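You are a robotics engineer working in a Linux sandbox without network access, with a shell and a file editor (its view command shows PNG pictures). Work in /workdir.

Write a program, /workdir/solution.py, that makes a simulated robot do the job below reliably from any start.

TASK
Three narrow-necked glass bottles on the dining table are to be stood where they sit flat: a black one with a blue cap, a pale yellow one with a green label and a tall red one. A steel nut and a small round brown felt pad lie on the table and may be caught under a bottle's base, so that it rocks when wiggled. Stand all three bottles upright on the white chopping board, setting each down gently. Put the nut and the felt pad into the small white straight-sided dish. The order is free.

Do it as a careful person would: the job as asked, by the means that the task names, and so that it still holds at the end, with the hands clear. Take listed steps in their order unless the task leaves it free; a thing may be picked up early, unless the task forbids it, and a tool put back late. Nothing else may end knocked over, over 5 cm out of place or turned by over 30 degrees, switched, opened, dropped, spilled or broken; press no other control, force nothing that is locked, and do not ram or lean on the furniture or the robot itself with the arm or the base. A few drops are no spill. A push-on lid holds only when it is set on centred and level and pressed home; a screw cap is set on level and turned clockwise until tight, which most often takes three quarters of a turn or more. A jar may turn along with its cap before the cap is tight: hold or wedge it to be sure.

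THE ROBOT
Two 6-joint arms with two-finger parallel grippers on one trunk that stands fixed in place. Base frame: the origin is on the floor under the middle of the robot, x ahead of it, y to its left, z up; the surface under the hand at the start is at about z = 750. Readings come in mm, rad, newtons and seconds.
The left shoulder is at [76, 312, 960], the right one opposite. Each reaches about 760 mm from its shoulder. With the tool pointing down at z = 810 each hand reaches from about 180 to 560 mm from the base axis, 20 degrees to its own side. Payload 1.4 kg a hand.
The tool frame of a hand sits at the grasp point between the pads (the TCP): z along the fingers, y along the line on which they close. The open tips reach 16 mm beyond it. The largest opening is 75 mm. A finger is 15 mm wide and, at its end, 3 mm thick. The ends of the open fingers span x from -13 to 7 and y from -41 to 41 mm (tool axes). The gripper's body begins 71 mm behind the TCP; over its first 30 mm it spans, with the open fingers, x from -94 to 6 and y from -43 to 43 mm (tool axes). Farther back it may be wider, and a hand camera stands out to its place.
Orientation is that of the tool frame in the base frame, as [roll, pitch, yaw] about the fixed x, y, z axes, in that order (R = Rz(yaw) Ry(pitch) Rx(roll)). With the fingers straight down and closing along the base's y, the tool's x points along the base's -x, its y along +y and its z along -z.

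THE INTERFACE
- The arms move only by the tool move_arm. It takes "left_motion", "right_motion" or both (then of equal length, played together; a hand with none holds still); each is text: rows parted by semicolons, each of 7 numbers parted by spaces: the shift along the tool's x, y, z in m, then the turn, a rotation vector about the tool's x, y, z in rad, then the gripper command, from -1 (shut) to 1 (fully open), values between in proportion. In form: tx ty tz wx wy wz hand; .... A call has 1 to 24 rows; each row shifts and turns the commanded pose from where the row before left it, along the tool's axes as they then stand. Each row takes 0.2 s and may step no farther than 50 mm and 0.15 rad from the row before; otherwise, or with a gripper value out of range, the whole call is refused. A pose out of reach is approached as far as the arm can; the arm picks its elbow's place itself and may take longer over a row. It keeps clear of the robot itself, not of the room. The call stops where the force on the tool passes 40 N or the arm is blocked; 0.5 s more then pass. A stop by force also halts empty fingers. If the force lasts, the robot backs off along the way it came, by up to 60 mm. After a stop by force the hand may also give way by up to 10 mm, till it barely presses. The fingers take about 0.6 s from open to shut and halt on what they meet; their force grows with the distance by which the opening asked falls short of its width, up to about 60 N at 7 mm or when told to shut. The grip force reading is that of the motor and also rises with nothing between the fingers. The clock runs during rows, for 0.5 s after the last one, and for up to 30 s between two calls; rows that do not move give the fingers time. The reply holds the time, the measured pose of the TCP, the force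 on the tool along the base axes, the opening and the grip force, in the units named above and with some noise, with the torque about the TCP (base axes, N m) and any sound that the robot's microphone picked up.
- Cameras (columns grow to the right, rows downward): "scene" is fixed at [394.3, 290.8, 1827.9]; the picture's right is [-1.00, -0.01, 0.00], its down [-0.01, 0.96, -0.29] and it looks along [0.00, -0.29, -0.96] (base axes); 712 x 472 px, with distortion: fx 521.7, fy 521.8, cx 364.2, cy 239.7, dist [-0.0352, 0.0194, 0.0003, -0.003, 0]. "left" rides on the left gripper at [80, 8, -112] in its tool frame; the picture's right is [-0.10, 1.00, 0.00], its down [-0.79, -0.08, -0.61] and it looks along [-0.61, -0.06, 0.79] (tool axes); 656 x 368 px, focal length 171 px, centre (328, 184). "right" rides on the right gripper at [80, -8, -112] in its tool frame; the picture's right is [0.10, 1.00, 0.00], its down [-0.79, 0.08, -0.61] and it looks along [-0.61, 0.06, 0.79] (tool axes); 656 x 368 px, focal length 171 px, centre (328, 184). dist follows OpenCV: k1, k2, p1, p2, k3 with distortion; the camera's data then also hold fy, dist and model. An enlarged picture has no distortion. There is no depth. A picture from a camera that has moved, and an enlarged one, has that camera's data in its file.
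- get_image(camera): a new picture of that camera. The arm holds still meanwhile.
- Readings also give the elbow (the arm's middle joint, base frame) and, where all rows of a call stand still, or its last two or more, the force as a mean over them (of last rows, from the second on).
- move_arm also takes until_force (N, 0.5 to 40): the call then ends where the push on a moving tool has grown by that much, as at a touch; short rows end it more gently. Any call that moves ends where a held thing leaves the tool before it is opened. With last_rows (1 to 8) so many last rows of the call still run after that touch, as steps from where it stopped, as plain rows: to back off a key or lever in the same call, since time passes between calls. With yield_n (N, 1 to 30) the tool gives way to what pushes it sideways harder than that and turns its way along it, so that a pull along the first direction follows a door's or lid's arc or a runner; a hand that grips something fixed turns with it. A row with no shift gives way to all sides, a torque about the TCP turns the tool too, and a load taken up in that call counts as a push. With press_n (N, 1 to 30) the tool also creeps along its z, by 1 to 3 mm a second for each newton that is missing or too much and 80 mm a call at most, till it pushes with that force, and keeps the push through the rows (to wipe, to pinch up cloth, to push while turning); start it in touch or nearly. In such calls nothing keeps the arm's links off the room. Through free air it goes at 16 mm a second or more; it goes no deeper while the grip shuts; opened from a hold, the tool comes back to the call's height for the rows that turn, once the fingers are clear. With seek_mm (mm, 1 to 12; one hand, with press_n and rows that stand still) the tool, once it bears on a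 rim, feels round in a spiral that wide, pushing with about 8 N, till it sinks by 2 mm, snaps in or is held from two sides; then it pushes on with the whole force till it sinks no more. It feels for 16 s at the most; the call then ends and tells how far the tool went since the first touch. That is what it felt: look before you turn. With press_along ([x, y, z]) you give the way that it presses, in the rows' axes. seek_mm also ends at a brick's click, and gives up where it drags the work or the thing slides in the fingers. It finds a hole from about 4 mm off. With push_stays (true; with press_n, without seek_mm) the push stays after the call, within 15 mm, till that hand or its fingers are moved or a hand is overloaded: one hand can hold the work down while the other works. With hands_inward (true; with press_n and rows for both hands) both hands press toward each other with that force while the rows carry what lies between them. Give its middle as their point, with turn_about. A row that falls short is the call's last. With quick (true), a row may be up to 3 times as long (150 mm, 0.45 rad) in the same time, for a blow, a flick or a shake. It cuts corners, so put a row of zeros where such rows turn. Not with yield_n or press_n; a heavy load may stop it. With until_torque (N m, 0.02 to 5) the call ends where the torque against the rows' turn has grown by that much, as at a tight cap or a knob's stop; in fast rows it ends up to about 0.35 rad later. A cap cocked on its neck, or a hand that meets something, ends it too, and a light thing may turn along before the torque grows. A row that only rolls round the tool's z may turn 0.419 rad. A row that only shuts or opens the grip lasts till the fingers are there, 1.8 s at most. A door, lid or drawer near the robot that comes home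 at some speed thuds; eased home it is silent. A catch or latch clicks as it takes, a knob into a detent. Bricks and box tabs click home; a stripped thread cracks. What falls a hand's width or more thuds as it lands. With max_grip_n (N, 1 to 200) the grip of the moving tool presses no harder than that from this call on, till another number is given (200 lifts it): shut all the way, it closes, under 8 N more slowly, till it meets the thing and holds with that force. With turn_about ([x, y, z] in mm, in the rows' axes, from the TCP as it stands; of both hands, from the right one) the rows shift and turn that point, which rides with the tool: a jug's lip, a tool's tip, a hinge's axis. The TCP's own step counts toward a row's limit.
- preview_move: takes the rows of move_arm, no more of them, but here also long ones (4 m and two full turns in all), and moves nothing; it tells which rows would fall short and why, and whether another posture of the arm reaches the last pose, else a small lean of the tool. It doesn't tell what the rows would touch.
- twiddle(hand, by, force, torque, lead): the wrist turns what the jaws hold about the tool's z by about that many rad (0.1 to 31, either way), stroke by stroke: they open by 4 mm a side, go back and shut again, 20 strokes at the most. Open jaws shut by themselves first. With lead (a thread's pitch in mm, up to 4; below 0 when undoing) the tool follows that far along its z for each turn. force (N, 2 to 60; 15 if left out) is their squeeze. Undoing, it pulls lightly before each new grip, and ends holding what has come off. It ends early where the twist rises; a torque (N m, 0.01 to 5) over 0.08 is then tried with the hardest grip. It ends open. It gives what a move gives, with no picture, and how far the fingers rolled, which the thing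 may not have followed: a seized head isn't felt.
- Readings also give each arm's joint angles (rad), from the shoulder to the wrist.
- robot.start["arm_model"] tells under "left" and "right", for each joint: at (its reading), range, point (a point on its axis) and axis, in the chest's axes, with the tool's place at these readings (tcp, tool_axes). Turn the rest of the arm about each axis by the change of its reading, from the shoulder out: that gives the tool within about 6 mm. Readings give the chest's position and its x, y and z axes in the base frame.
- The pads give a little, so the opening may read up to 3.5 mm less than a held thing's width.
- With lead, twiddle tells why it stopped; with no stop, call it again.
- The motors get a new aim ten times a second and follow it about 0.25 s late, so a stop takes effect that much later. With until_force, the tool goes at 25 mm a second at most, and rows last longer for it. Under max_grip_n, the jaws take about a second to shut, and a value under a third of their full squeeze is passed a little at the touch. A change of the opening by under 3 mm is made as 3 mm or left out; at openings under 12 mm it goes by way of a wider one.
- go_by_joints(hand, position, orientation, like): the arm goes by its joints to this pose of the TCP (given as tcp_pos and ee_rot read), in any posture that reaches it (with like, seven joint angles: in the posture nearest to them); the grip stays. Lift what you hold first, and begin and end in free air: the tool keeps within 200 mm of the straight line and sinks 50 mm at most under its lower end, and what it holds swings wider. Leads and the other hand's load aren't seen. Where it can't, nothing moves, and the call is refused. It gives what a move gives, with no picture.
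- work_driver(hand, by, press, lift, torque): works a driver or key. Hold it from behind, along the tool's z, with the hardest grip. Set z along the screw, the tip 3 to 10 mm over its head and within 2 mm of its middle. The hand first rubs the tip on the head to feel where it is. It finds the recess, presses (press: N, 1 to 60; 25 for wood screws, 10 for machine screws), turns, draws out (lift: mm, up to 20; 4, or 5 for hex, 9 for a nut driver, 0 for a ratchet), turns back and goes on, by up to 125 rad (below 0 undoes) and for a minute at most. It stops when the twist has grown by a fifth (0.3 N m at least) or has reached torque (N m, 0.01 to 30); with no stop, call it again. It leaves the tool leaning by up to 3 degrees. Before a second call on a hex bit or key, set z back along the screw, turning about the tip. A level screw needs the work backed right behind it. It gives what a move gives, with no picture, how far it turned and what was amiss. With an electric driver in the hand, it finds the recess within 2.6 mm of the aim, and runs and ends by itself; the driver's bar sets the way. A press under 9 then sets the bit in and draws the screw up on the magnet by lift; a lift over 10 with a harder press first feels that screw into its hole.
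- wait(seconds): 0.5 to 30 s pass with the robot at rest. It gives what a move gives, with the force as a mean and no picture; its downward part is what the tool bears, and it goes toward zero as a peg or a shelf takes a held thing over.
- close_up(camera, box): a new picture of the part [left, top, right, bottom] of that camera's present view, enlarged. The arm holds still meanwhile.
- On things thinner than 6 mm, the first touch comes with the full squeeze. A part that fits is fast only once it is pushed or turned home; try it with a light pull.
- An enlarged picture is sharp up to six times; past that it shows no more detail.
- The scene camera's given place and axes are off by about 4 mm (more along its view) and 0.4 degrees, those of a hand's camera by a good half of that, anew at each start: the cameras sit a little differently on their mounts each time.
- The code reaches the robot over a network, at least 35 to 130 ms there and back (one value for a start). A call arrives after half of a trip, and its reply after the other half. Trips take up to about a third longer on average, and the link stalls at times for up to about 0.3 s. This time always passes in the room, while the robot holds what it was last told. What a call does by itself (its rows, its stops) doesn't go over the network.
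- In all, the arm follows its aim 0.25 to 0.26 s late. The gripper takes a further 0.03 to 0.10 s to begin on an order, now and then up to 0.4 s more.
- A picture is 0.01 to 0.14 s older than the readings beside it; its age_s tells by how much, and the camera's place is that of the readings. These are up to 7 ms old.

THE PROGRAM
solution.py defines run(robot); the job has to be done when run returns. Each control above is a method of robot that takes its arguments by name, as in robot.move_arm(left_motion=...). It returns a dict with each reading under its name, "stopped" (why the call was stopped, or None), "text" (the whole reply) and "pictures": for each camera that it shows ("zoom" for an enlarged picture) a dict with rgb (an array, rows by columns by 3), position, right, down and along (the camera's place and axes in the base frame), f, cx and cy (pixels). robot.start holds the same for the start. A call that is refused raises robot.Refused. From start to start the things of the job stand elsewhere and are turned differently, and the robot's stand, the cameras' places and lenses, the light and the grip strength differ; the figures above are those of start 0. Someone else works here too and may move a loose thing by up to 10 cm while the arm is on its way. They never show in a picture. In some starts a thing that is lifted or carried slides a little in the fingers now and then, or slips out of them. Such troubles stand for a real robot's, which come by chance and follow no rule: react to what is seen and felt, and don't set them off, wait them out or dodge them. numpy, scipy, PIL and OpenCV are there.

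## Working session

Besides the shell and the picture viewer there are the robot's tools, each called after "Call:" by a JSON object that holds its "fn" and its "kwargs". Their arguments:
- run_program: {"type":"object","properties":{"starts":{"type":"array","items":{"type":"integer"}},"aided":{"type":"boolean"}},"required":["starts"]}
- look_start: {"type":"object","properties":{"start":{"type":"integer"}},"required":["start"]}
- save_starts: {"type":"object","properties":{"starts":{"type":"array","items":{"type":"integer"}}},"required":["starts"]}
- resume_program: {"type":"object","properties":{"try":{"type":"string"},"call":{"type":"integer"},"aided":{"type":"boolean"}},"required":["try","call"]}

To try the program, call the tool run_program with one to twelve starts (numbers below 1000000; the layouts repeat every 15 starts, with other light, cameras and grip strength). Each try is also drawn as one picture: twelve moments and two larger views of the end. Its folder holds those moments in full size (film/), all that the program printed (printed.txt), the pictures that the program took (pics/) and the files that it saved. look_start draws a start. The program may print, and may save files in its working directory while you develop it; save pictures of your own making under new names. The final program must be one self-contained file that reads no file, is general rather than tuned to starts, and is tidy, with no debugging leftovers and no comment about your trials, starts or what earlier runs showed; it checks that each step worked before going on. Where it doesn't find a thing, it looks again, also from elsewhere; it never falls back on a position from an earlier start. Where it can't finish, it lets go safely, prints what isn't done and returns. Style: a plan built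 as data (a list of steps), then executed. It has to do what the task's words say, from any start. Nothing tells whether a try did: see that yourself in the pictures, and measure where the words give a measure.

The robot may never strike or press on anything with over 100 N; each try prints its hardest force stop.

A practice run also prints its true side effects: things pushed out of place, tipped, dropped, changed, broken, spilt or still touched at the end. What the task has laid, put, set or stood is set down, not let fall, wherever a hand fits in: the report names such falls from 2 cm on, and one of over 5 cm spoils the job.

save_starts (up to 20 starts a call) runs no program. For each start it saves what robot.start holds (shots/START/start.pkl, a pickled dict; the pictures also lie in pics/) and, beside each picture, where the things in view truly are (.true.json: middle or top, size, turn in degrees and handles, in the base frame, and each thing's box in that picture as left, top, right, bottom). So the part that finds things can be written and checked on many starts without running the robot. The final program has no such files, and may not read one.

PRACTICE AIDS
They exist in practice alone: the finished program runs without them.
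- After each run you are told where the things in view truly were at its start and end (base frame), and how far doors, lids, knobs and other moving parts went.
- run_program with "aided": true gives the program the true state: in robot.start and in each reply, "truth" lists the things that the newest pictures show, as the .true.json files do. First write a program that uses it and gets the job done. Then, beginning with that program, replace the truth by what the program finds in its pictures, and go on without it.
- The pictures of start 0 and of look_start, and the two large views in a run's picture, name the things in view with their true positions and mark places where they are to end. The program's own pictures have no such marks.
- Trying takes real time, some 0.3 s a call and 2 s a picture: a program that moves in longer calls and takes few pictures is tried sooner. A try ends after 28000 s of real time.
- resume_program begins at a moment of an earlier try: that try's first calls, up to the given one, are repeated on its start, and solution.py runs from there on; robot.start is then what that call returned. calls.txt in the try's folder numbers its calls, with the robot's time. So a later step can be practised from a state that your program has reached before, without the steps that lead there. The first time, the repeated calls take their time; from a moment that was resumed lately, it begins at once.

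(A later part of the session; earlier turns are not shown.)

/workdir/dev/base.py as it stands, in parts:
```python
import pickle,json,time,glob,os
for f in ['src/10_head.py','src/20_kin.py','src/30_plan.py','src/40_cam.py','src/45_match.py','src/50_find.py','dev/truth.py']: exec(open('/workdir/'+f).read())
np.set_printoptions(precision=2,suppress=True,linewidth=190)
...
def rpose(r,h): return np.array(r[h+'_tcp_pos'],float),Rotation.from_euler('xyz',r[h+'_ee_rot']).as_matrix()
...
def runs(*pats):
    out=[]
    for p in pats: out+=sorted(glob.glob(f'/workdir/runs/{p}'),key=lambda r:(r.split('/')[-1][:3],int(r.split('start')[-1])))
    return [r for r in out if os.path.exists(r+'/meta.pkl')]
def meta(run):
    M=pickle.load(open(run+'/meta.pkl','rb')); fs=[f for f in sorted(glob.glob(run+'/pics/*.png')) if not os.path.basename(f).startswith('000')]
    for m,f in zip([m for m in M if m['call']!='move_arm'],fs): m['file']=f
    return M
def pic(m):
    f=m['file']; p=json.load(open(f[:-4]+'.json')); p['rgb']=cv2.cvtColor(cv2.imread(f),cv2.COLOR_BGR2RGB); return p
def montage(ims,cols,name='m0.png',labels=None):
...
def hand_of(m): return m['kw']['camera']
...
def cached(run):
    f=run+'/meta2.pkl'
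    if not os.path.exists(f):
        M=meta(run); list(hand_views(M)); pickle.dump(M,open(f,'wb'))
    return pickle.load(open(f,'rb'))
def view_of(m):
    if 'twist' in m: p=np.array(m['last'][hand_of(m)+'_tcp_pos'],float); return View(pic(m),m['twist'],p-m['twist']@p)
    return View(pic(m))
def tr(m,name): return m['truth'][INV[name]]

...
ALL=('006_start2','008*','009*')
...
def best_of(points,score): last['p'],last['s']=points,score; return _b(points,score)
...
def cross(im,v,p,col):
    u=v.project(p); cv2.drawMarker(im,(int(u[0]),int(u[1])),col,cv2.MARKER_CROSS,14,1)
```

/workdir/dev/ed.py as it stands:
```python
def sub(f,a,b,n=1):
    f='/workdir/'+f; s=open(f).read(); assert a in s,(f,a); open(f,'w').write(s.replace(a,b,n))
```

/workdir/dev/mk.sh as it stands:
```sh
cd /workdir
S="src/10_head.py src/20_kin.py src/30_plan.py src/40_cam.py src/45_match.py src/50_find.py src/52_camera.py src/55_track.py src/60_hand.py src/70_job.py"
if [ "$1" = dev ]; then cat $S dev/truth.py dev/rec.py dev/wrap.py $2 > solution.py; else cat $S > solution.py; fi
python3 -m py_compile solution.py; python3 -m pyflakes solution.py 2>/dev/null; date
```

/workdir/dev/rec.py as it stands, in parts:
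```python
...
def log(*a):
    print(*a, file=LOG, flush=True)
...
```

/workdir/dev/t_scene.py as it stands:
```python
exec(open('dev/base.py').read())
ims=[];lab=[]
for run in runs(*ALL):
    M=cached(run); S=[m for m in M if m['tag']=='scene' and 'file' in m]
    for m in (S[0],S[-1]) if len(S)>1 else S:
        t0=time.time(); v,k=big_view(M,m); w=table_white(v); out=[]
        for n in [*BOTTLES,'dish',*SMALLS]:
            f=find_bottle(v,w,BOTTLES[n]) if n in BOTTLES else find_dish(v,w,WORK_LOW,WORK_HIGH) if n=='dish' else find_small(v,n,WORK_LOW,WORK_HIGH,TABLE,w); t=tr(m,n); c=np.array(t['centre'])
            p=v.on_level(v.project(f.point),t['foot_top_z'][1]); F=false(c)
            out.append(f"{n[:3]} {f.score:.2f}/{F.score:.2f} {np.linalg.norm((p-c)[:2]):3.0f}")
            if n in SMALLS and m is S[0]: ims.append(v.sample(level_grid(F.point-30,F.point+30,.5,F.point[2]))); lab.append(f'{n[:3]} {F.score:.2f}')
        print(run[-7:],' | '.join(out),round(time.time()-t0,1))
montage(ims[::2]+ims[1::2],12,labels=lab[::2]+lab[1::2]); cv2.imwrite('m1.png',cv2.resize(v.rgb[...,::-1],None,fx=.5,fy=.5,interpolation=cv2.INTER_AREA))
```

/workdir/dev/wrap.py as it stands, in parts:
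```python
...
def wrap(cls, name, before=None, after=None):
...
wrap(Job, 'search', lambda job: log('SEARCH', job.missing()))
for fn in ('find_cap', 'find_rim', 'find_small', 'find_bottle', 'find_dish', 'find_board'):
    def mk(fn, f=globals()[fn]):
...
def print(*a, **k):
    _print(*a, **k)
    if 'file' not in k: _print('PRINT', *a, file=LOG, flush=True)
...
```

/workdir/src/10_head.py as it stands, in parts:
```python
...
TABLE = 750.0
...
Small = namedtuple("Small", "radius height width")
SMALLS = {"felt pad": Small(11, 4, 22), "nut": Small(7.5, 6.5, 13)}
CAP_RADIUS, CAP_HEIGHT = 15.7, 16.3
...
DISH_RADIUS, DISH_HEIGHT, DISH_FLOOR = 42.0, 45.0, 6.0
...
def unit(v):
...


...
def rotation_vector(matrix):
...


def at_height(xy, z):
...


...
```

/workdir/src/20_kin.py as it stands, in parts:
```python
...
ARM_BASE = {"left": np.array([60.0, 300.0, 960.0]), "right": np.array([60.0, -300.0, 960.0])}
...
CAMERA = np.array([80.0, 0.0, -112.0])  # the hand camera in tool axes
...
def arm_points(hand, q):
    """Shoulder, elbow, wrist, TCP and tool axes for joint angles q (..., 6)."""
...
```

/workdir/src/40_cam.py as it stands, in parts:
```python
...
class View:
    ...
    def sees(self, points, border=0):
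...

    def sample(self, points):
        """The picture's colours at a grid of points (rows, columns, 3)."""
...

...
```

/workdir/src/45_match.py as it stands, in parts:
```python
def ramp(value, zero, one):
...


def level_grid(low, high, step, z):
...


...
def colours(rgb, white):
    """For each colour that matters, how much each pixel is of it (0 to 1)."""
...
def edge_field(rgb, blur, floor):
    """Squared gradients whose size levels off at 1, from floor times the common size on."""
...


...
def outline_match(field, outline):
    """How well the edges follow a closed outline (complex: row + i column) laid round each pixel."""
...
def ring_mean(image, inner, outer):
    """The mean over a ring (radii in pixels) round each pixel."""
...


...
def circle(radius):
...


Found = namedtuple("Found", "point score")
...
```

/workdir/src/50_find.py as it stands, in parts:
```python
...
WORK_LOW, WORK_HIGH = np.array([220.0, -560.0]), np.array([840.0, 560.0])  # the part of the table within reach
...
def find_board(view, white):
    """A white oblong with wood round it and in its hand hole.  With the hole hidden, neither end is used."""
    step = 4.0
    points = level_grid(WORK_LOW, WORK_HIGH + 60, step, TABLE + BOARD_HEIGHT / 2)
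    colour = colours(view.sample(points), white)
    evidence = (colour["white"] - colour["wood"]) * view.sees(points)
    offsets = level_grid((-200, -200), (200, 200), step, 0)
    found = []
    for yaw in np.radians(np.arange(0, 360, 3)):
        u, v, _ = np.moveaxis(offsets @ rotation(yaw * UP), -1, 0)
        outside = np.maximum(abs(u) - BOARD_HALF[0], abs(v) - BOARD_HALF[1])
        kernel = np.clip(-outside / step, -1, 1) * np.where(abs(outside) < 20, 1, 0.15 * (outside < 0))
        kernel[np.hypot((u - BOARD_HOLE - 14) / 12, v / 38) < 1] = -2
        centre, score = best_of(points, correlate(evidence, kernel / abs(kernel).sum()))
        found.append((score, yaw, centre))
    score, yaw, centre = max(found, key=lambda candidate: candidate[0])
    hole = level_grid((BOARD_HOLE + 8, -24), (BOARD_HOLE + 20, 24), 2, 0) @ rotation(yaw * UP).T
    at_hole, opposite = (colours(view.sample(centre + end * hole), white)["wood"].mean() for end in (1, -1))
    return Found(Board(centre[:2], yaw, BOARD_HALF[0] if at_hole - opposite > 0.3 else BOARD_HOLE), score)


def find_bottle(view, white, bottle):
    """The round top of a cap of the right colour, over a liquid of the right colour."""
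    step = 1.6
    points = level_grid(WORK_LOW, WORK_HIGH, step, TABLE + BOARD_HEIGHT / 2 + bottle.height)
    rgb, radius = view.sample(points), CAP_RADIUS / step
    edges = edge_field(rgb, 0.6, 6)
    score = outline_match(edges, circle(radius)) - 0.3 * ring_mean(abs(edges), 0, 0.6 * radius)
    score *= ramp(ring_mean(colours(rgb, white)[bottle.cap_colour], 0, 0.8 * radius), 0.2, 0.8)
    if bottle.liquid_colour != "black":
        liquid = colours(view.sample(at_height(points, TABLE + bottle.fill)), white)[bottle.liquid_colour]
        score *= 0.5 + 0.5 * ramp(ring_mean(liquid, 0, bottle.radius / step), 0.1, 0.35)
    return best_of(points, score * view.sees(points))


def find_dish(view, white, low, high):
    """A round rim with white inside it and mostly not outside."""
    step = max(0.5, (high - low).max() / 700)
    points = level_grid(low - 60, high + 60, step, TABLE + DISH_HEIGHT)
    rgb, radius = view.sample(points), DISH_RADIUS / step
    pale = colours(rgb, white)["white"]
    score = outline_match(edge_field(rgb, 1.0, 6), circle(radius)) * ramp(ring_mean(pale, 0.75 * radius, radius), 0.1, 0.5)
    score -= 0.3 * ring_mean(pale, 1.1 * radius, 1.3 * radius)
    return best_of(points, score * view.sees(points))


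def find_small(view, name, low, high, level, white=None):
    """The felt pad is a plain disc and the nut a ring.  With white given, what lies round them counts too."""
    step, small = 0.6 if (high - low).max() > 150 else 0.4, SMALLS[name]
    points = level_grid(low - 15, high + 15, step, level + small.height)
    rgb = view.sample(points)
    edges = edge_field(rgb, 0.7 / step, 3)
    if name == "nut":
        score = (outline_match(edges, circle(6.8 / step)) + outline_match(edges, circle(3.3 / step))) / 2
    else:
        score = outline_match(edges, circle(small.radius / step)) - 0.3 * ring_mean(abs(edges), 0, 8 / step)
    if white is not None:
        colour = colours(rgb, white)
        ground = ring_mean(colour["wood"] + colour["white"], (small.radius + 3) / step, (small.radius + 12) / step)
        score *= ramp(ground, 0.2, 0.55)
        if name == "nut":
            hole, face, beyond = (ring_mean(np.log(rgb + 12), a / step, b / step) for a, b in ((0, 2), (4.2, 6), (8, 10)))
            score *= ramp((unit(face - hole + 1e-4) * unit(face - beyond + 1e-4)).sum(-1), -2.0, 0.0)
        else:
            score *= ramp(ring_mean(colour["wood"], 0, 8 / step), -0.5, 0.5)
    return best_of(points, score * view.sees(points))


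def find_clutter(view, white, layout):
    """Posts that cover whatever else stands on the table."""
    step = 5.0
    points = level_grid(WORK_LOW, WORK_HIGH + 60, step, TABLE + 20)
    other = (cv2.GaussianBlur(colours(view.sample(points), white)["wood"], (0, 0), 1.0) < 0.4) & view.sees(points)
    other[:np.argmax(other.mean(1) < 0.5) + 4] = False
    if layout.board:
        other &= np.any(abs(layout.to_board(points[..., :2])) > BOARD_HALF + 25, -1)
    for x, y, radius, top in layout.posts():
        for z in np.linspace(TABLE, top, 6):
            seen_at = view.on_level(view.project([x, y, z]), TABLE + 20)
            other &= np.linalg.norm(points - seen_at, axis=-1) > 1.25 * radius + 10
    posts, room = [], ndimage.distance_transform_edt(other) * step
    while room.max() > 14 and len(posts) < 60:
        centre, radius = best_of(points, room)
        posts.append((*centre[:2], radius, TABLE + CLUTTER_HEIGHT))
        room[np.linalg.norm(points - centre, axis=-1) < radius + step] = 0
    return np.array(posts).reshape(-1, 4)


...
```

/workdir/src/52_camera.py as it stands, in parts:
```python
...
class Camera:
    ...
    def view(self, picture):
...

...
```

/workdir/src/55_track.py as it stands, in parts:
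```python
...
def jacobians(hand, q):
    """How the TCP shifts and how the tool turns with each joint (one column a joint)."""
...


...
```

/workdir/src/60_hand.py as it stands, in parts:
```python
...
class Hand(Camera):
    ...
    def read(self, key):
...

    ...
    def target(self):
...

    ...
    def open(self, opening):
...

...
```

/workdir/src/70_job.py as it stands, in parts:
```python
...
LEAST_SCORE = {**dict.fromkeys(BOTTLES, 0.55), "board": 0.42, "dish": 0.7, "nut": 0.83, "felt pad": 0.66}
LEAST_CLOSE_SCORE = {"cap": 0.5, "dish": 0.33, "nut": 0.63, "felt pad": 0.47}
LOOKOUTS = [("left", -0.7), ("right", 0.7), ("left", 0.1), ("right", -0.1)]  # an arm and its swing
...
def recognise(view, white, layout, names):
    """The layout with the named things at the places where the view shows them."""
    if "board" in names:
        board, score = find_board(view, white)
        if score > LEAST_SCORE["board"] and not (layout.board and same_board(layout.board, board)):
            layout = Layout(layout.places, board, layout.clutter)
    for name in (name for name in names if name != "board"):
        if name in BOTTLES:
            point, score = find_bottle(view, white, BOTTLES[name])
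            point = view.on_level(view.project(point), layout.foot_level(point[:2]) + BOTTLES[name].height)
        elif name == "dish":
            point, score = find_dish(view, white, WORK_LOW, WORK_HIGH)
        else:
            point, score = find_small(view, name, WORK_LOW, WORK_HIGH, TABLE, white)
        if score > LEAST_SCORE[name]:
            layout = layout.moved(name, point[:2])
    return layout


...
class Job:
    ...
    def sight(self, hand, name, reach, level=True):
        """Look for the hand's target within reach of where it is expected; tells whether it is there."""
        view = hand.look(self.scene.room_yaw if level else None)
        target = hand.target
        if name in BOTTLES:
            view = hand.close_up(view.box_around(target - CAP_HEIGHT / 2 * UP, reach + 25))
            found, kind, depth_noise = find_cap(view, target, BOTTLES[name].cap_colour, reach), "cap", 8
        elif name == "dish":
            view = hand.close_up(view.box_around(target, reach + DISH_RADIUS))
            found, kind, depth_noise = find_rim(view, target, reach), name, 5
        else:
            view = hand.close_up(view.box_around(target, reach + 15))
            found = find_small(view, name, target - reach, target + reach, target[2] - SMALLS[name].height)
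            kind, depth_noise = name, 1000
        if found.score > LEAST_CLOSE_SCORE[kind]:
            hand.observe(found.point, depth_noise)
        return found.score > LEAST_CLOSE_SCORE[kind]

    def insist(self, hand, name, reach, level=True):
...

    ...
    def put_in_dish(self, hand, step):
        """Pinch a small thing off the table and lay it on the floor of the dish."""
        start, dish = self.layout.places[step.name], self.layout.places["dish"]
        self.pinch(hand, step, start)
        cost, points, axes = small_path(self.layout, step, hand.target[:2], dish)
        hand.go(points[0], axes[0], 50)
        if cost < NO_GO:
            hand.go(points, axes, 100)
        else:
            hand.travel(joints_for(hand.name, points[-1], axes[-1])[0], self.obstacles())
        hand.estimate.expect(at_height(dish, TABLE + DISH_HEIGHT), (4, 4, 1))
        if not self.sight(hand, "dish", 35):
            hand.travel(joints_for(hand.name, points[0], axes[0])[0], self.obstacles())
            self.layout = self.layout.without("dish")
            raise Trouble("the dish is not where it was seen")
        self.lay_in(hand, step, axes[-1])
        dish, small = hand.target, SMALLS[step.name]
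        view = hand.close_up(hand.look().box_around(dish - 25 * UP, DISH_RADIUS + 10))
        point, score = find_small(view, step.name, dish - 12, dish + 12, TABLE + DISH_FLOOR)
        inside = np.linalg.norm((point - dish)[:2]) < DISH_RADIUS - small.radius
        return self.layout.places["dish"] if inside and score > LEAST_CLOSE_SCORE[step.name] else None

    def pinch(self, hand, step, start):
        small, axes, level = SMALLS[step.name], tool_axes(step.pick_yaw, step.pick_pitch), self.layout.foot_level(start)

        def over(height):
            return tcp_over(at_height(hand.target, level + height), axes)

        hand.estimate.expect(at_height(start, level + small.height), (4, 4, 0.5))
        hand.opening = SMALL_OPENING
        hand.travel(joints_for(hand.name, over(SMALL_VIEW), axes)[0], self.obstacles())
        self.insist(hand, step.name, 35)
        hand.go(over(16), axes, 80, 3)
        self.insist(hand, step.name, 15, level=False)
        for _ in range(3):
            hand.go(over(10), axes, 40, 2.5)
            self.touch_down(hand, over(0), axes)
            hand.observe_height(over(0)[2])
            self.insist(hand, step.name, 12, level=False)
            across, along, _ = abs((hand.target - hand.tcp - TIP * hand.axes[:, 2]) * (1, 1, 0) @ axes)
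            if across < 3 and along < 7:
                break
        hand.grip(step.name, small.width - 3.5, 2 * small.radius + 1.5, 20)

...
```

Call:
{"fn": "run_program", "kwargs": {"starts": [9,12,6,7,14,11], "aided": true}}

```text
start 9: the program ran to its end; ended at 234 s after 216 calls; force stops 0; side effects: none; picture: runs/011_start9/film.png
truly, at the start (base frame, mm): soy sauce bottle middle [311.0, 90.0, 835.0], turned 6.0 degrees; chopping board middle [576.0, 24.0, 755.0], turned 87.0 degrees; steel nut middle [377.0, 68.0, 753.0], turned 142.0 degrees; ramekin middle [387.0, -82.0, 773.0], turned 131.0 degrees; salad dressing bottle middle [427.0, -306.0, 845.0], turned -125.0 degrees; felt pad middle [306.0, -96.0, 752.0], turned 58.0 degrees; rosehip syrup bottle middle [455.0, 275.0, 875.0], turned 24.0 degrees
truly, at the end (base frame, mm): soy sauce bottle middle [624.0, -13.0, 846.0], turned -24.0 degrees; chopping board middle [576.0, 24.0, 755.0], turned 87.0 degrees; steel nut middle [386.0, -78.0, 761.0], turned 128.0 degrees; ramekin middle [387.0, -82.0, 773.0], turned 131.0 degrees; salad dressing bottle middle [542.0, -66.0, 856.0], turned -97.0 degrees; felt pad middle [386.0, -76.0, 756.0], turned 157.0 degrees; rosehip syrup bottle middle [541.0, 51.0, 886.0], turned 1.0 degrees
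Done: the bottles stand on the board, and the nut and the felt pad lie in the dish.

start 12: the program ran to its end; ended at 236 s after 201 calls; force stops 0; side effects: none; picture: runs/011_start12/film.png
truly, at the start (base frame, mm): soy sauce bottle middle [515.0, 223.0, 835.0], turned 150.0 degrees; chopping board middle [590.0, -80.0, 755.0], turned -90.0 degrees; steel nut middle [418.0, 147.0, 753.0], turned 84.0 degrees; ramekin middle [405.0, -11.0, 773.0], turned -66.0 degrees; salad dressing bottle middle [327.0, -260.0, 845.0], turned 73.0 degrees; felt pad middle [303.0, -149.0, 752.0], turned 48.0 degrees; rosehip syrup bottle middle [523.0, 132.0, 875.0], turned 21.0 degrees; used cereal bowl middle [600.0, 350.0, 780.0], turned -90.0 degrees
truly, at the end (base frame, mm): soy sauce bottle middle [552.0, -4.0, 846.0], turned 128.0 degrees; chopping board middle [590.0, -80.0, 755.0], turned -90.0 degrees; steel nut middle [403.0, -7.0, 761.0], turned 67.0 degrees; ramekin middle [405.0, -11.0, 773.0], turned -66.0 degrees; salad dressing bottle middle [548.0, -133.0, 856.0], turned 97.0 degrees; felt pad middle [403.0, -15.0, 756.0], turned 56.0 degrees; rosehip syrup bottle middle [632.0, -72.0, 886.0], turned 8.0 degrees
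Done: the bottles stand on the board, and the nut and the felt pad lie in the dish.

start 6: the program ran to its end; ended at 269 s after 233 calls; force stops 0; side effects: none; picture: runs/011_start6/film.png
truly, at the start (base frame, mm): soy sauce bottle middle [303.0, 114.0, 835.0], turned 169.0 degrees; chopping board middle [575.0, -137.0, 755.0], turned -96.0 degrees; steel nut middle [425.0, 90.0, 753.0], turned -158.0 degrees; ramekin middle [346.0, -26.0, 773.0], turned -130.0 degrees; salad dressing bottle middle [339.0, -297.0, 845.0], turned -144.0 degrees; felt pad middle [369.0, -212.0, 752.0], turned 156.0 degrees; rosehip syrup bottle middle [503.0, 180.0, 875.0], turned -155.0 degrees
truly, at the end (base frame, mm): soy sauce bottle middle [623.0, -127.0, 846.0], turned 126.0 degrees; chopping board middle [575.0, -137.0, 755.0], turned -96.0 degrees; steel nut middle [342.0, -22.0, 761.0], turned -177.0 degrees; ramekin middle [346.0, -26.0, 773.0], turned -130.0 degrees; salad dressing bottle middle [524.0, -168.0, 856.0], turned -124.0 degrees; felt pad middle [345.0, -28.0, 756.0], turned 134.0 degrees; rosehip syrup bottle middle [540.0, -70.0, 886.0], turned -177.0 degrees
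felt pad: the felt pad is not where it was seen
Done: the bottles stand on the board, and the nut and the felt pad lie in the dish.

start 7: the program ran to its end; ended at 248 s after 211 calls; force stops 0; side effects: none; picture: runs/011_start7/film.png
truly, at the start (base frame, mm): soy sauce bottle middle [288.0, 222.0, 835.0], turned 125.0 degrees; chopping board middle [586.0, -7.0, 755.0], turned -85.0 degrees; steel nut middle [415.0, 263.0, 753.0], turned 127.0 degrees; ramekin middle [390.0, 53.0, 773.0], turned -115.0 degrees; salad dressing bottle middle [513.0, -271.0, 845.0], turned 51.0 degrees; felt pad middle [394.0, -36.0, 752.0], turned 79.0 degrees; rosehip syrup bottle middle [524.0, 311.0, 875.0], turned -72.0 degrees
truly, at the end (base frame, mm): soy sauce bottle middle [550.0, 70.0, 846.0], turned 96.0 degrees; chopping board middle [586.0, -7.0, 755.0], turned -85.0 degrees; steel nut middle [386.0, 54.0, 761.0], turned 95.0 degrees; ramekin middle [390.0, 53.0, 773.0], turned -115.0 degrees; salad dressing bottle middle [552.0, -64.0, 856.0], turned 72.0 degrees; felt pad middle [395.0, 51.0, 756.0], turned 163.0 degrees; rosehip syrup bottle middle [618.0, 19.0, 886.0], turned -100.0 degrees
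Done: the bottles stand on the board, and the nut and the felt pad lie in the dish.

start 14: the program ran to its end; ended at 384 s after 311 calls; force stops 0; side effects: none; picture: runs/011_start14/film.png
truly, at the start (base frame, mm): soy sauce bottle middle [321.0, 297.0, 835.0], turned 147.0 degrees; chopping board middle [590.0, 70.0, 755.0], turned -90.0 degrees; steel nut middle [454.0, 174.0, 753.0], turned -46.0 degrees; ramekin middle [338.0, -37.0, 773.0], turned -59.0 degrees; salad dressing bottle middle [338.0, -205.0, 845.0], turned 174.0 degrees; felt pad middle [306.0, -134.0, 752.0], turned 42.0 degrees; rosehip syrup bottle middle [566.0, 275.0, 875.0], turned -99.0 degrees; egg cup middle [600.0, -350.0, 776.0], turned -90.0 degrees
truly, at the end (base frame, mm): soy sauce bottle middle [552.0, 150.0, 846.0], turned 123.0 degrees; chopping board middle [590.0, 70.0, 755.0], turned -90.0 degrees; steel nut middle [333.0, -32.0, 757.0], turned 19.0 degrees; ramekin middle [338.0, -37.0, 773.0], turned -59.0 degrees; salad dressing bottle middle [542.0, 36.0, 856.0], turned -154.0 degrees; felt pad middle [306.0, -134.0, 752.0], turned 42.0 degrees; rosehip syrup bottle middle [630.0, 96.0, 886.0], turned -116.0 degrees
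felt pad: the felt pad is not where it was seen
felt pad: the felt pad is not where it was seen
felt pad: the felt pad is not where it was seen
felt pad: the felt pad is not where it was seen
felt pad: the felt pad is not where it was seen
felt pad: the felt pad is not where it was seen
Not done: the felt pad is not in the dish.

start 11: the program ran to its end; ended at 340 s after 320 calls; force stops 0; side effects: none; picture: runs/011_start11/film.png
truly, at the start (base frame, mm): soy sauce bottle middle [467.0, 206.0, 835.0], turned 153.0 degrees; chopping board middle [629.0, -37.0, 755.0], turned -98.0 degrees; steel nut middle [457.0, -62.0, 753.0], turned -90.0 degrees; ramekin middle [383.0, -42.0, 773.0], turned 69.0 degrees; salad dressing bottle middle [326.0, -307.0, 845.0], turned -74.0 degrees; felt pad middle [530.0, -255.0, 752.0], turned 119.0 degrees; rosehip syrup bottle middle [663.0, 194.0, 875.0], turned 70.0 degrees; used cereal bowl middle [600.0, 350.0, 780.0], turned -90.0 degrees
truly, at the end (base frame, mm): soy sauce bottle middle [673.0, -18.0, 846.0], turned 127.0 degrees; chopping board middle [629.0, -37.0, 755.0], turned -98.0 degrees; steel nut middle [380.0, -43.0, 757.0], turned 13.0 degrees; ramekin middle [383.0, -42.0, 773.0], turned 69.0 degrees; salad dressing bottle middle [582.0, -64.0, 856.0], turned -43.0 degrees; felt pad middle [468.0, -232.0, 752.0], turned 116.0 degrees; rosehip syrup bottle middle [595.0, 33.0, 886.0], turned 54.0 degrees
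felt pad: the felt pad is not where it was seen
felt pad: the felt pad is not where it was seen
felt pad: the felt pad is not where it was seen
felt pad: the felt pad is not where it was seen
felt pad: the felt pad is not where it was seen
felt pad: the felt pad is not where it was seen
Not done: the felt pad is not in the dish.
```

```bash
cd /workdir && for s in 14 11 6; do echo == $s; grep -A7 "== felt" runs/011_start$s/log.txt | cut -c1-150 | grep -v "opened\|to open\|backed\|PRINT" | head -14; done; cat > dev/t.py <<'E'
exec(open('dev/base.py').read())
ims=[];lab=[]
for run in runs('011*'):
    M=meta(run); k=0
    for m in M:
        if m['tag']==('sight','felt pad') and m['call']=='close_up' and k<4:
            k+=1; im=pic(m)['rgb']; ims.append(cv2.resize(255*(im/255.)**.7,(390,220),interpolation=cv2.INTER_AREA)); lab.append(f"{run[-7:]} {m['n']}")
montage(ims,4,labels=lab)
E
python3 dev/t.py
```

```text
== 14
== felt pad left [-150.   90.  -50.   76.]  5
152 sight sma 0.80 miss [12.   0.8  0. ] rel [14.2  0.7 90. ] off [-18 -31  13 -17  55  12] | [ 306 -134  750  754] t0
156 sight sma 0.47 miss [-6.8 -7.6  0. ] rel [-1.1  1.3 29. ] off [-18 -31  13 -17  55  12] | [ 306 -134  750  754] t0
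156 TROUBLE   [ 309.9 -127.7  783. ] e [0.3 1.5 1. ] w 0.0 -0.2 op 49.9 | [ 306 -134  750  754] t0
--
== felt pad left [-150.   90.  -50.   76.]  5
172 sight sma 0.79 miss [ 5.6 -1.6  0. ] rel [ 9.4 -1.9 85.7] off [-21 -37  18 -18  56  11] | [ 306 -134  750  754] t0
177 sight sma 0.43 miss [-6.4 -4.   0. ] rel [-0.7 -2.  30.1] off [-21 -37  18 -18  56  11] | [ 306 -134  750  754] t0
177 TROUBLE   [ 308.  -131.4  784.1] e [ 1.5 -1.2  2. ] w 0.0 -0.2 op 49.9 | [ 306 -134  750  754] t0
--
== felt pad left [-150.   90.  -50.   76.]  5
193 sight sma 0.77 miss [ 3.2 -2.   0. ] rel [ 6.4 -2.7 85.1] off [-22 -41  22 -18  56  10] | [ 306 -134  750  754] t0
199 sight sma 0.43 miss [-4.4 -3.2  0. ] rel [-0.  -1.6 31.1] off [-22 -41  22 -18  56  10] | [ 306 -134  750  754] t0
199 TROUBLE   [ 306.  -131.5  785.1] e [ 0.7 -1.3  3. ] w 0.0 -0.2 op 49.9 | [ 306 -134  750  754] t0
== 11
== felt pad right [65. 90. 38. 76.]  4
156 sight sma 0.74 miss [-2.8 -0.4  0. ] rel [ 6.5  8.6 87.1] off [ -5  10 -11  12   2 -56] | [ 530 -255  750  754] t0
159 sight sma 0.22 miss [4.8 4.4 0. ] rel [-1.8 -0.1 29.8] off [ -5  10 -11  12   2 -56] | [ 468 -232  750  754] t0
159 TROUBLE   [ 528.3 -258.8  783.8] e [-0.8 -1.5  1.8] w 0.0 -0.4 op 50.0 | [ 468 -232  750  754] t0
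--
== felt pad right [ 9. 90. 38. 76.]  0
174 sight sma 0.84 miss [-0.4 -0.4  0. ] rel [ 5.1 -0.1 85.8] off [ -5   9 -13  11   3 -56] | [ 468 -232  750  754] t0
177 sight sma 0.62 miss [-0.4  0.8  0. ] rel [-1.   0.5 28.7] off [ -6   8 -13  11   3 -56] | [ 468 -232  750  754] t0
180 touched   [ 469.2 -234.5  764.2] e [ 1.1 -0.8  6.2] w 0.0 -2.8 op 50.0 | [ 468 -232  750  754] t0
182 sight sma 0.44 miss [ 0.2 -0.6  0. ] rel [ 0.3  1.  11.9] off [ -6   2  -8  13   3 -56] | [ 468 -232  750  754] t0
182 TROUBLE   [ 468.5 -234.7  765.9] e [ 1.1 -0.8  6.2] w 0.0 -2.8 op 50.0 | [ 468 -232  750  754] t0
--
== felt pad right [ 9. 90. 38. 76.]  0
197 sight sma 0.84 miss [-2.4 -2.4  0. ] rel [ 3.1 -0.7 84. ] off [ -5   7 -13  19  -6 -54] | [ 468 -232  750  754] t0
== 6
== felt pad right [31. 90. 74. 76.]  2
144 sight sma 0.79 miss [-7.2 -0.4  0. ] rel [10.5  1.8 82.1] off [  7   8 -16  36 -15 -54] | [ 369 -212  750  754] t0
147 sight sma 0.17 miss [11.6  8.   0. ] rel [ 0.5 -0.8 27. ] off [  7   8 -16  36 -15 -54] | [ 417 -144  750  754] t0
147 TROUBLE   [ 362.6 -210.8  781. ] e [ 0.   0.9 -1. ] w 0.0 0.5 op 50.2 | [ 417 -144  750  754] t0
--
== felt pad right [99. 82. 74. 76.]  14
176 sight sma 0.83 miss [2.8 1.2 0. ] rel [ 9.9 -6.8 81. ] off [  6   4 -10  36 -19 -55] | [ 417 -144  750  754] t0
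179 sight sma 0.71 miss [-0.   0.8  0. ] rel [ 2.5 -0.8 28.8] off [  6   6 -11  35 -19 -55] | [ 417 -144  750  754] t0
182 touched   [ 410.2 -148.7  766.8] e [-0.8 -0.   8. ] w 0.0 -1.6 op 50.2 | [ 417 -144  750  754] t0
184 sight sma 0.61 miss [-0.2  0.6  0. ] rel [-0.6 -0.7 12.9] off [  6   7 -11  36 -19 -55] | [ 417 -144  750  754] t0
184 at        [ 410.3 -148.9  766.7] e [-0.8 -0.   8. ] w 0.0 -1.6 op 50.2 | [ 417 -144  750  754] t0
185 shut      [ 410.1 -148.8  766.8] e [-1.   0.1  8.1] w 0.0 -1.8 op 20.9 | [ 414 -144  750  754] t0
189 sight rim 0.64 miss [-4.4 -0.7  2.3] rel [-6.3  1.2 27.1] off [  2   9 -13  38 -18 -54] | [346 -26 750 795] t0
```

View /workdir/m0.png

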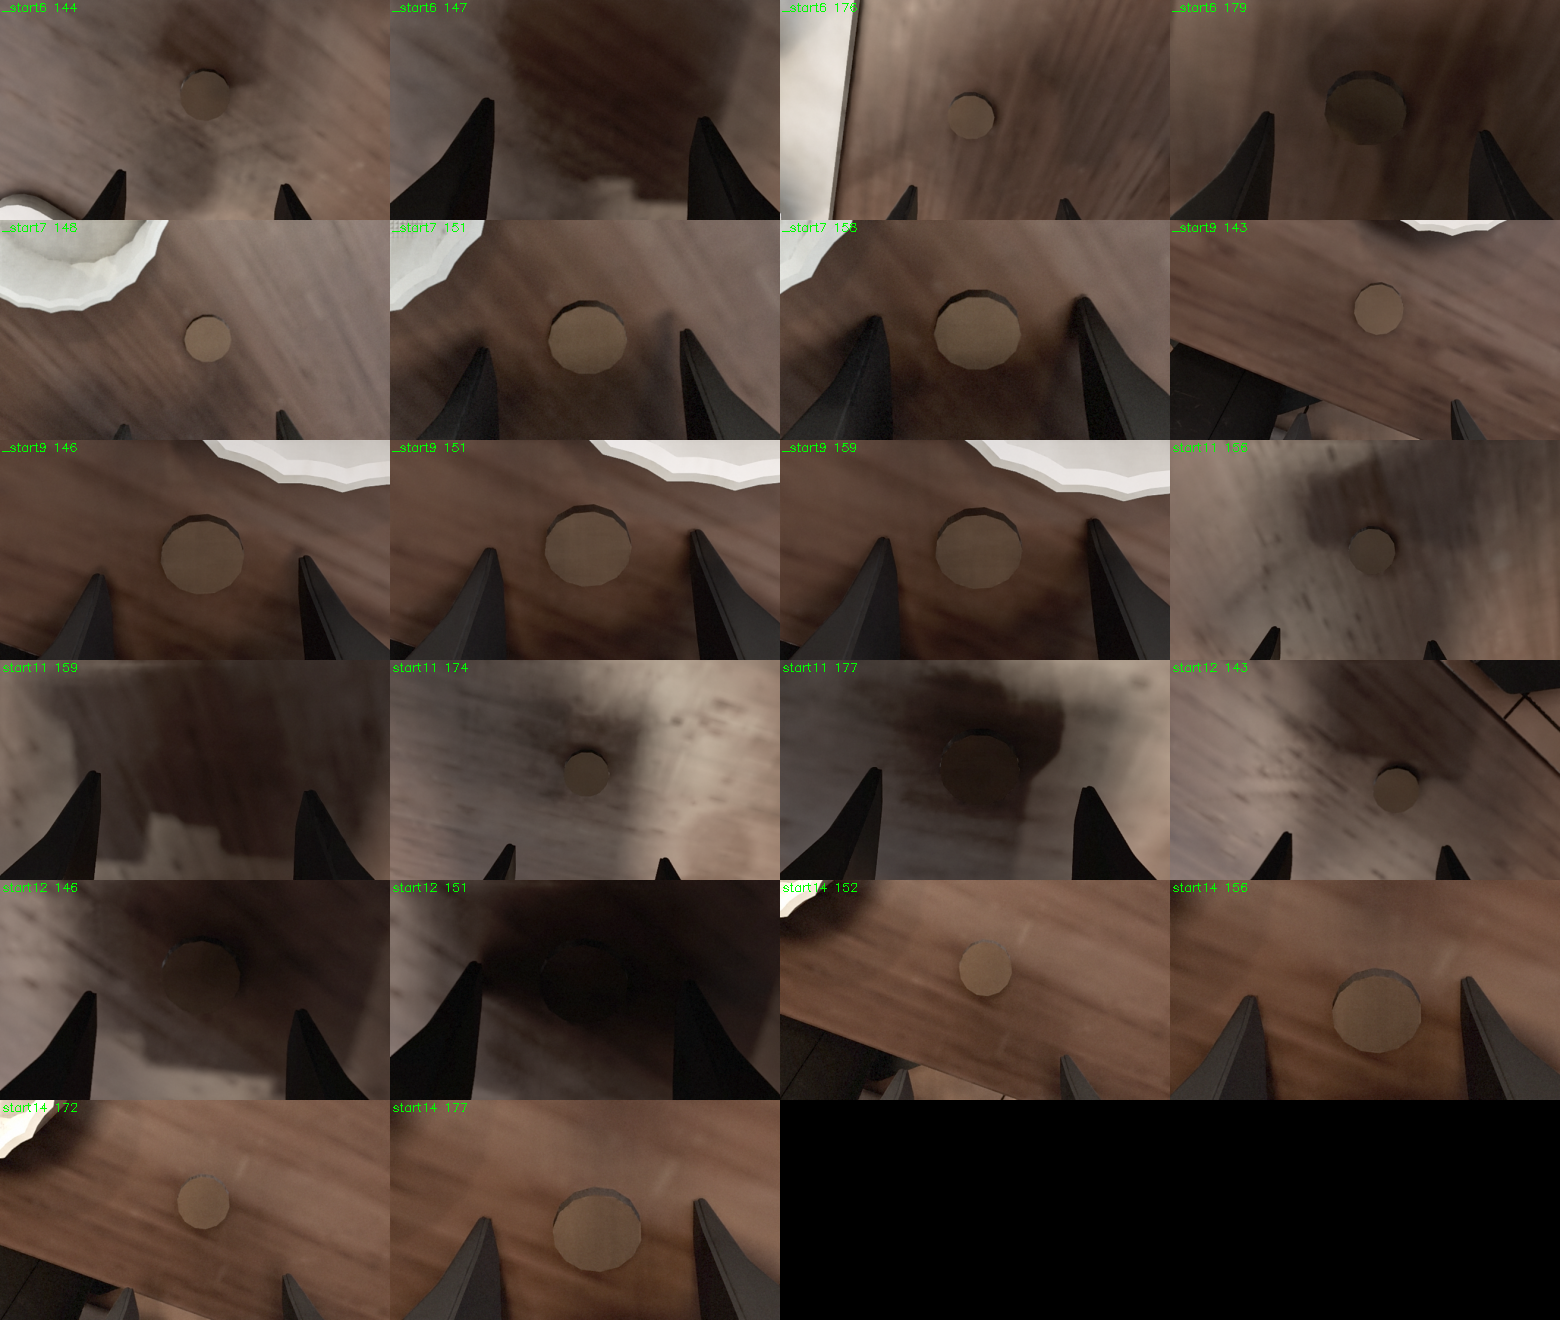

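```bash
cd /workdir && cat > dev/fit.py <<'E'
exec(open('dev/base.py').read()); exec(open('src/55_track.py').read())
import sys
def events(run):
    E=pickle.load(open(run+'/ev.pkl','rb')); ids={e[0]:e[2] for e in E if e[1]=='new'}; out={h:[] for h in ARM_BASE}
    for e in E:
        if e[1]=='expect': out[ids[e[0]]].append(dict(kind='expect',p=e[2],s=e[3]))
        elif e[1]!='new': out[e[0]].append(dict(kind=e[1],q=e[2],load=e[3],n=e[4],name=e[5],truth=e[6],data=e[7:]))
    return out
def batch(h,ev,extra,show=False):
    obs=[];top=None
    for e in ev:
        if e['kind']=='expect': top=e['p']; continue
        if e['kind']=='look' and e['data'][0] is not None and e['load']==0: obs.append(('tw',e,e['data'][0]@arm_points(h,e['q'])[4]))
        if e['kind']=='height': obs.append(('z',e,e['data'][0]))
        if e['kind']=='observe' and abs(top[2]-795)>1: obs.append(('p',e,at_height(e['truth']['centre'],e['truth']['foot_top_z'][1])))
    def res(x,lab=False):
        out=[]
        for k,e,d in obs:
            p,R=arm_points(h,e['q']+x[:6]/1000+extra(h,e['q'],x[9:]))[3:]; p=p+x[6:9]
            if k=='tw': r=rotation_vector(d@R.T)/[.004,.004,.03]
            elif k=='z': r=np.array([d-p[2]])/1.5
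            else:
                f=p+R@e['data'][0]; ray=unit(f-p-R@CAMERA); side=unit(np.cross(ray,R[:,0])); r=np.array([side,np.cross(ray,side),ray])@(d-f)/[1.5,1.5,e['data'][1]]
            out.append((k,e['n'],e['name'],r) if lab else r)
        return out if lab else np.concatenate(out+[x[:6]/40,x[6:9]/3,x[9:]/20])
    s=least_squares(res,np.zeros(9+extra.n),loss='soft_l1')
    if show:
        for r in res(s.x,True):
            if abs(r[3]).max()>2.5: print('   ',*r)
    return s.x,2*s.cost/len(s.fun)
def none(h,q,x): return 0
none.n=0
def torque(h,q):
    # gravity torque of a hand-like mass at the tool, by joint
    sh,el,wr,tcp,ax=arm_points(h,q); Jt,Jw=jacobians(h,q); c=ax@np.array([-30,0,-130.])
    return -(Jt+np.cross(Jw.T,c).T)[2]/1000
def lash(h,q,x): return x/1000*np.tanh(torque(h,q)/.01)
lash.n=6
def flex(h,q,x): return x/1000*torque(h,q)/np.array([1,.3,.3,.1,.1,.05])
flex.n=6
if __name__=='__main__':
  for run in runs('011*'):
    for h,ev in events(run).items():
        if len(ev)<10: continue
        r=[batch(h,ev,f) for f in (none,lash,flex)]
        print(run[-7:],h[0],np.array([c for _,c in r]),r[0][0].round().astype(int),r[1][0][9:].round().astype(int),r[2][0][9:].round().astype(int))
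E
python3 dev/fit.py
```

```text
_start6 l [0.92 0.82 0.69] [ -1  21 -22  25  -3 -42   2   2   0] [ 0  4 -4  3 -2  7] [ 0 11 14  0  0  1]
_start6 r [1.25 1.02 1.05] [  0   1  -6  38 -18 -53   8   5  -2] [ 0  0 -1  6  7  1] [ 0 -7 -2 12  6  0]
_start7 l [1.1  0.98 0.77] [  9   6  15 -36 -32 -19  -4   4   4] [ 0  1  1 -3 -7  0] [ 0 30  0  4  0  0]
_start7 r [1.41 1.27 1.09] [ -6  44 -15   3 -21  13   1   6   3] [ 0  7 -3  1 -8  2] [ 0 26 -3  3 -1  1]
_start9 l [1.07 0.95 0.88] [-21   4  35 -99  30   8 -10   1  10] [ 0  0  4 -3 -5  2] [  0  15 -22  10  -9   0]
_start9 r [1.9  1.71 1.6 ] [ -5  15  12  71   5 -24  21   1   1] [ 0  3  2  9 -1 -3] [  0  13 -17   9   0  -1]
start11 l [0.8  0.72 0.61] [ -4  29 -49  -5  19  19  -6   1   1] [ 0  5 -8 -1  0 -1] [ 0 21 -6  2  0  0]
start11 r [0.83 0.67 0.6 ] [  1 -12  21   6  -7 -48   7   2  -1] [ 0 -1  2  7  4  2] [ 0 14 17  3 12  0]
start12 l [1.16 1.04 0.92] [   4   29  -26   13  -19 -111    0    5    4] [ 0  5 -4  4 -5 49] [ 0 15  4  5  0  7]
start12 r [1.58 0.68 0.89] [-22   1  -6  25  -2 -40   1   0   0] [ 0 -1  1 24  1  0] [ 0 44 28 35  0  0]
start14 l [1.08 1.   0.88] [-18   5  -3 -41  56  13  -8  -2   5] [ 0  1 -1 -3 -1 -4] [  0  31 -18  13   6  -1]
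start14 r [0.74 0.62 0.57] [ 0 15 -7  9 -7 26  0 -1  0] [ 0  3 -2  2  1  3] [ 0 17  0  2  0  1]
```

```bash
cd /workdir && python3 - <<'E'
exec(open('/workdir/dev/ed.py').read())
f='src/50_find.py'; s=open(f).read()
a=s.index('def find_small'); b=s.index('def find_clutter')
s=s[:a]+'''def small_match(edges, name, scale):
    """The felt pad is a plain disc and the nut a ring; scale is in pixels a millimetre."""
    if name == "nut":
        return (outline_match(edges, circle(6.8 * scale)) + outline_match(edges, circle(3.3 * scale))) / 2
    return outline_match(edges, circle(SMALLS[name].radius * scale)) - 0.3 * ring_mean(abs(edges), 0, 8 * scale)


def find_small(view, white, name):
    """The nut or the pad from afar, where what lies round it counts too."""
    step, small = 0.6, SMALLS[name]
    points = level_grid(WORK_LOW, WORK_HIGH, step, TABLE + small.height)
    rgb = view.sample(points)
    score, colour = small_match(edge_field(rgb, 0.7 / step, 3), name, 1 / step), colours(rgb, white)
    ground = ring_mean(colour["wood"] + colour["white"], (small.radius + 3) / step, (small.radius + 12) / step)
    score *= ramp(ground, 0.2, 0.55)
    if name == "nut":
        hole, face, beyond = (ring_mean(np.log(rgb + 12), a / step, b / step) for a, b in ((0, 2), (4.2, 6), (8, 10)))
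        score *= ramp((unit(face - hole + 1e-4) * unit(face - beyond + 1e-4)).sum(-1), -2.0, 0.0)
    else:
        score *= ramp(ring_mean(colour["wood"], 0, 8 / step), -0.5, 0.5)
    return best_of(points, score * view.sees(points))


def best_size(view, points, match):
    """The best match over a range of sizes; a thing that looks larger is that much nearer."""
    found = []
    for size in np.arange(0.88, 1.15, 0.02):
        point, score = best_of(points, match(size) * view.sees(points))
        found.append(Found(view.position + (point - view.position) / size, score))
    return max(found, key=lambda candidate: candidate.score)


def find_small_close(view, top, name, reach):
    """The top of the nut or the pad, near where it is expected."""
    step = 0.4
    points = level_grid(top - reach - 14, top + reach + 14, step, top[2])
    edges = edge_field(view.sample(points), 0.7 / step, 3)
    return best_size(view, points, lambda size: small_match(edges, name, size / step))


'''+s[b:]
a=s.index('    found = []\n    for scale in np.arange(0.9')
s=s[:a]+'''
    def match(size):
        inner, rim, outer = (ring_mean(ridge, (r - 1) * size / step, (r + 1) * size / step) for r in (radius - 4, radius, radius + 4))
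        return rim - (inner + outer) / 2

    return best_size(view, points, match)


'''
s=s.replace('def find_dish(view, white, low, high):','def find_dish(view, white):').replace('''    step = max(0.5, (high - low).max() / 700)
    points = level_grid(low - 60, high + 60, step''','''    step = 1.6
    points = level_grid(WORK_LOW - 60, WORK_HIGH + 60, step''')
open(f,'w').write(s)
f='src/70_job.py'
sub(f,"find_dish(view, white, WORK_LOW, WORK_HIGH)","find_dish(view, white)")
sub(f,"find_small(view, name, WORK_LOW, WORK_HIGH, TABLE, white)","find_small(view, white, name)")
sub(f,'''            found = find_small(view, name, target - reach, target + reach, target[2] - SMALLS[name].height)
            kind, depth_noise = name, 1000
''','''            found, kind, depth_noise = find_small_close(view, target, name, reach), name, 8
''')
sub(f,"find_small(view, step.name, dish - 12, dish + 12, TABLE + DISH_FLOOR)","find_small_close(view, at_height(dish, TABLE + DISH_FLOOR + small.height), step.name, 15)")
sub('dev/wrap.py',"'find_small', ","'find_small', 'find_small_close', ")
E
cat > dev/t.py <<'E'
exec(open('dev/base.py').read())
rows=[]
for run in runs(*ALL):
    M=cached(run)
    for m in M:
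        if 'twist' in m and m['call']=='close_up' and m['tag'][0] in ('small_far','small_near','small_down'):
            k,n=m['tag']; v=view_of(m); t=tr(m,n); c=at_height(t['centre'],750+SMALLS[n].height)
            if not v.sees(c,20): continue
            f=find_small_close(v,c,n,35 if k=='small_far' else 15); 
            p,R=rpose(m['last'],hand_of(m)); side=(m['twist']@R)[:,0]
            F=find_small_close(v,c-side*(70 if k=='small_far' else 38),n,35 if k=='small_far' else 12)
            rows.append((run[-7:],k,n,f.score,F.score,f.point[2]-c[2],p[2]-766))
for n in SMALLS:
    for k in ('small_far','small_near','small_down'):
        R=np.array([r[3:] for r in rows if r[1]==k and r[2]==n]); print(n,k,np.sort(R[:,0])[:4],np.sort(R[:,1])[-3:],'dz',R[:,2].round())
    print('   contact',R[:,3].round())
E
python3 dev/t.py
```

```text
felt pad small_far [0.3  0.3  0.67 0.75] [0.31 0.32 0.37] dz [ -8. -17.  -8. -12.  -4.  -8.  -8.  -8. -13. -27.  -8.   8.   8. -13.  -8. -27.  -8.  -8. -17.]
felt pad small_near [0.2  0.21 0.25 0.55] [0.22 0.23 0.25] dz [  0.  -9.   0.  -6. -15.  -6.  -9.  -9.  -6.  -6. -12.  -3.  -6.  -3. -19.  -6.  -9. -12.]
felt pad small_down [0.23 0.33 0.45 0.56] [0.22 0.23 0.24] dz [  0.   5.   0.  -8. -17.  -5.  -8.  -8. -11.   0.  -3.  -5.  -3. -17.  -3.  -5. -11.]
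   contact [-0. -1. -0. -1.  3. -2. -1. -1. -2. -1.  0. -1. -1.  4.  0. -0. -1.]
nut small_far [0.87 0.9  0.9  0.91] [0.43 0.43 0.44] dz [  7.   0.   4.   4.   0.  -4.   0.  -4.  -4.   4. -10.  -4.  -8.   7.   4.  -8.   0.   8.]
nut small_near [0.31 0.86 0.87 0.88] [0.32 0.37 0.71] dz [  3.   0.   3.   5.   0.  -3.  -3.   0. -13.   3.  -6.   5.  10.   3.  -3.]
nut small_down [0.33 0.66 0.8  0.81] [0.39 0.41 0.73] dz [ 2. -2.  2.  2. -2. -2.  0.  0. -5. -8. -5.  5.  5.  2.  0.]
   contact [ 0.  0. -1. -1. -0.  1.  1. -0.  2.  1. -4.  2.  2.  0. -0.]
```

```bash
cd /workdir && python3 - <<'E'
exec(open('/workdir/dev/ed.py').read())
sub('src/10_head.py','Small(11, 4, 22)','Small(10.6, 4, 21)')
f='src/70_job.py'
sub(f,'"nut": 0.63, "felt pad": 0.47}','"nut": 0.6, "felt pad": 0.4}')
sub(f,'''            self.insist(hand, step.name, 12, level=False)
''','''            self.sight(hand, step.name, 12, level=False)
''')
sub(f,"small.width - 3.5, 2 * small.radius + 1.5, 20)","small.width - 2.5, 2 * small.radius + 2, 20)")
sub('dev/t_scene.py',"find_dish(v,w,WORK_LOW,WORK_HIGH)","find_dish(v,w)"); sub('dev/t_scene.py',"find_small(v,n,WORK_LOW,WORK_HIGH,TABLE,w)","find_small(v,w,n)")
E
sh dev/mk.sh dev
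```

```text
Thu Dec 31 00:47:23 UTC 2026
```

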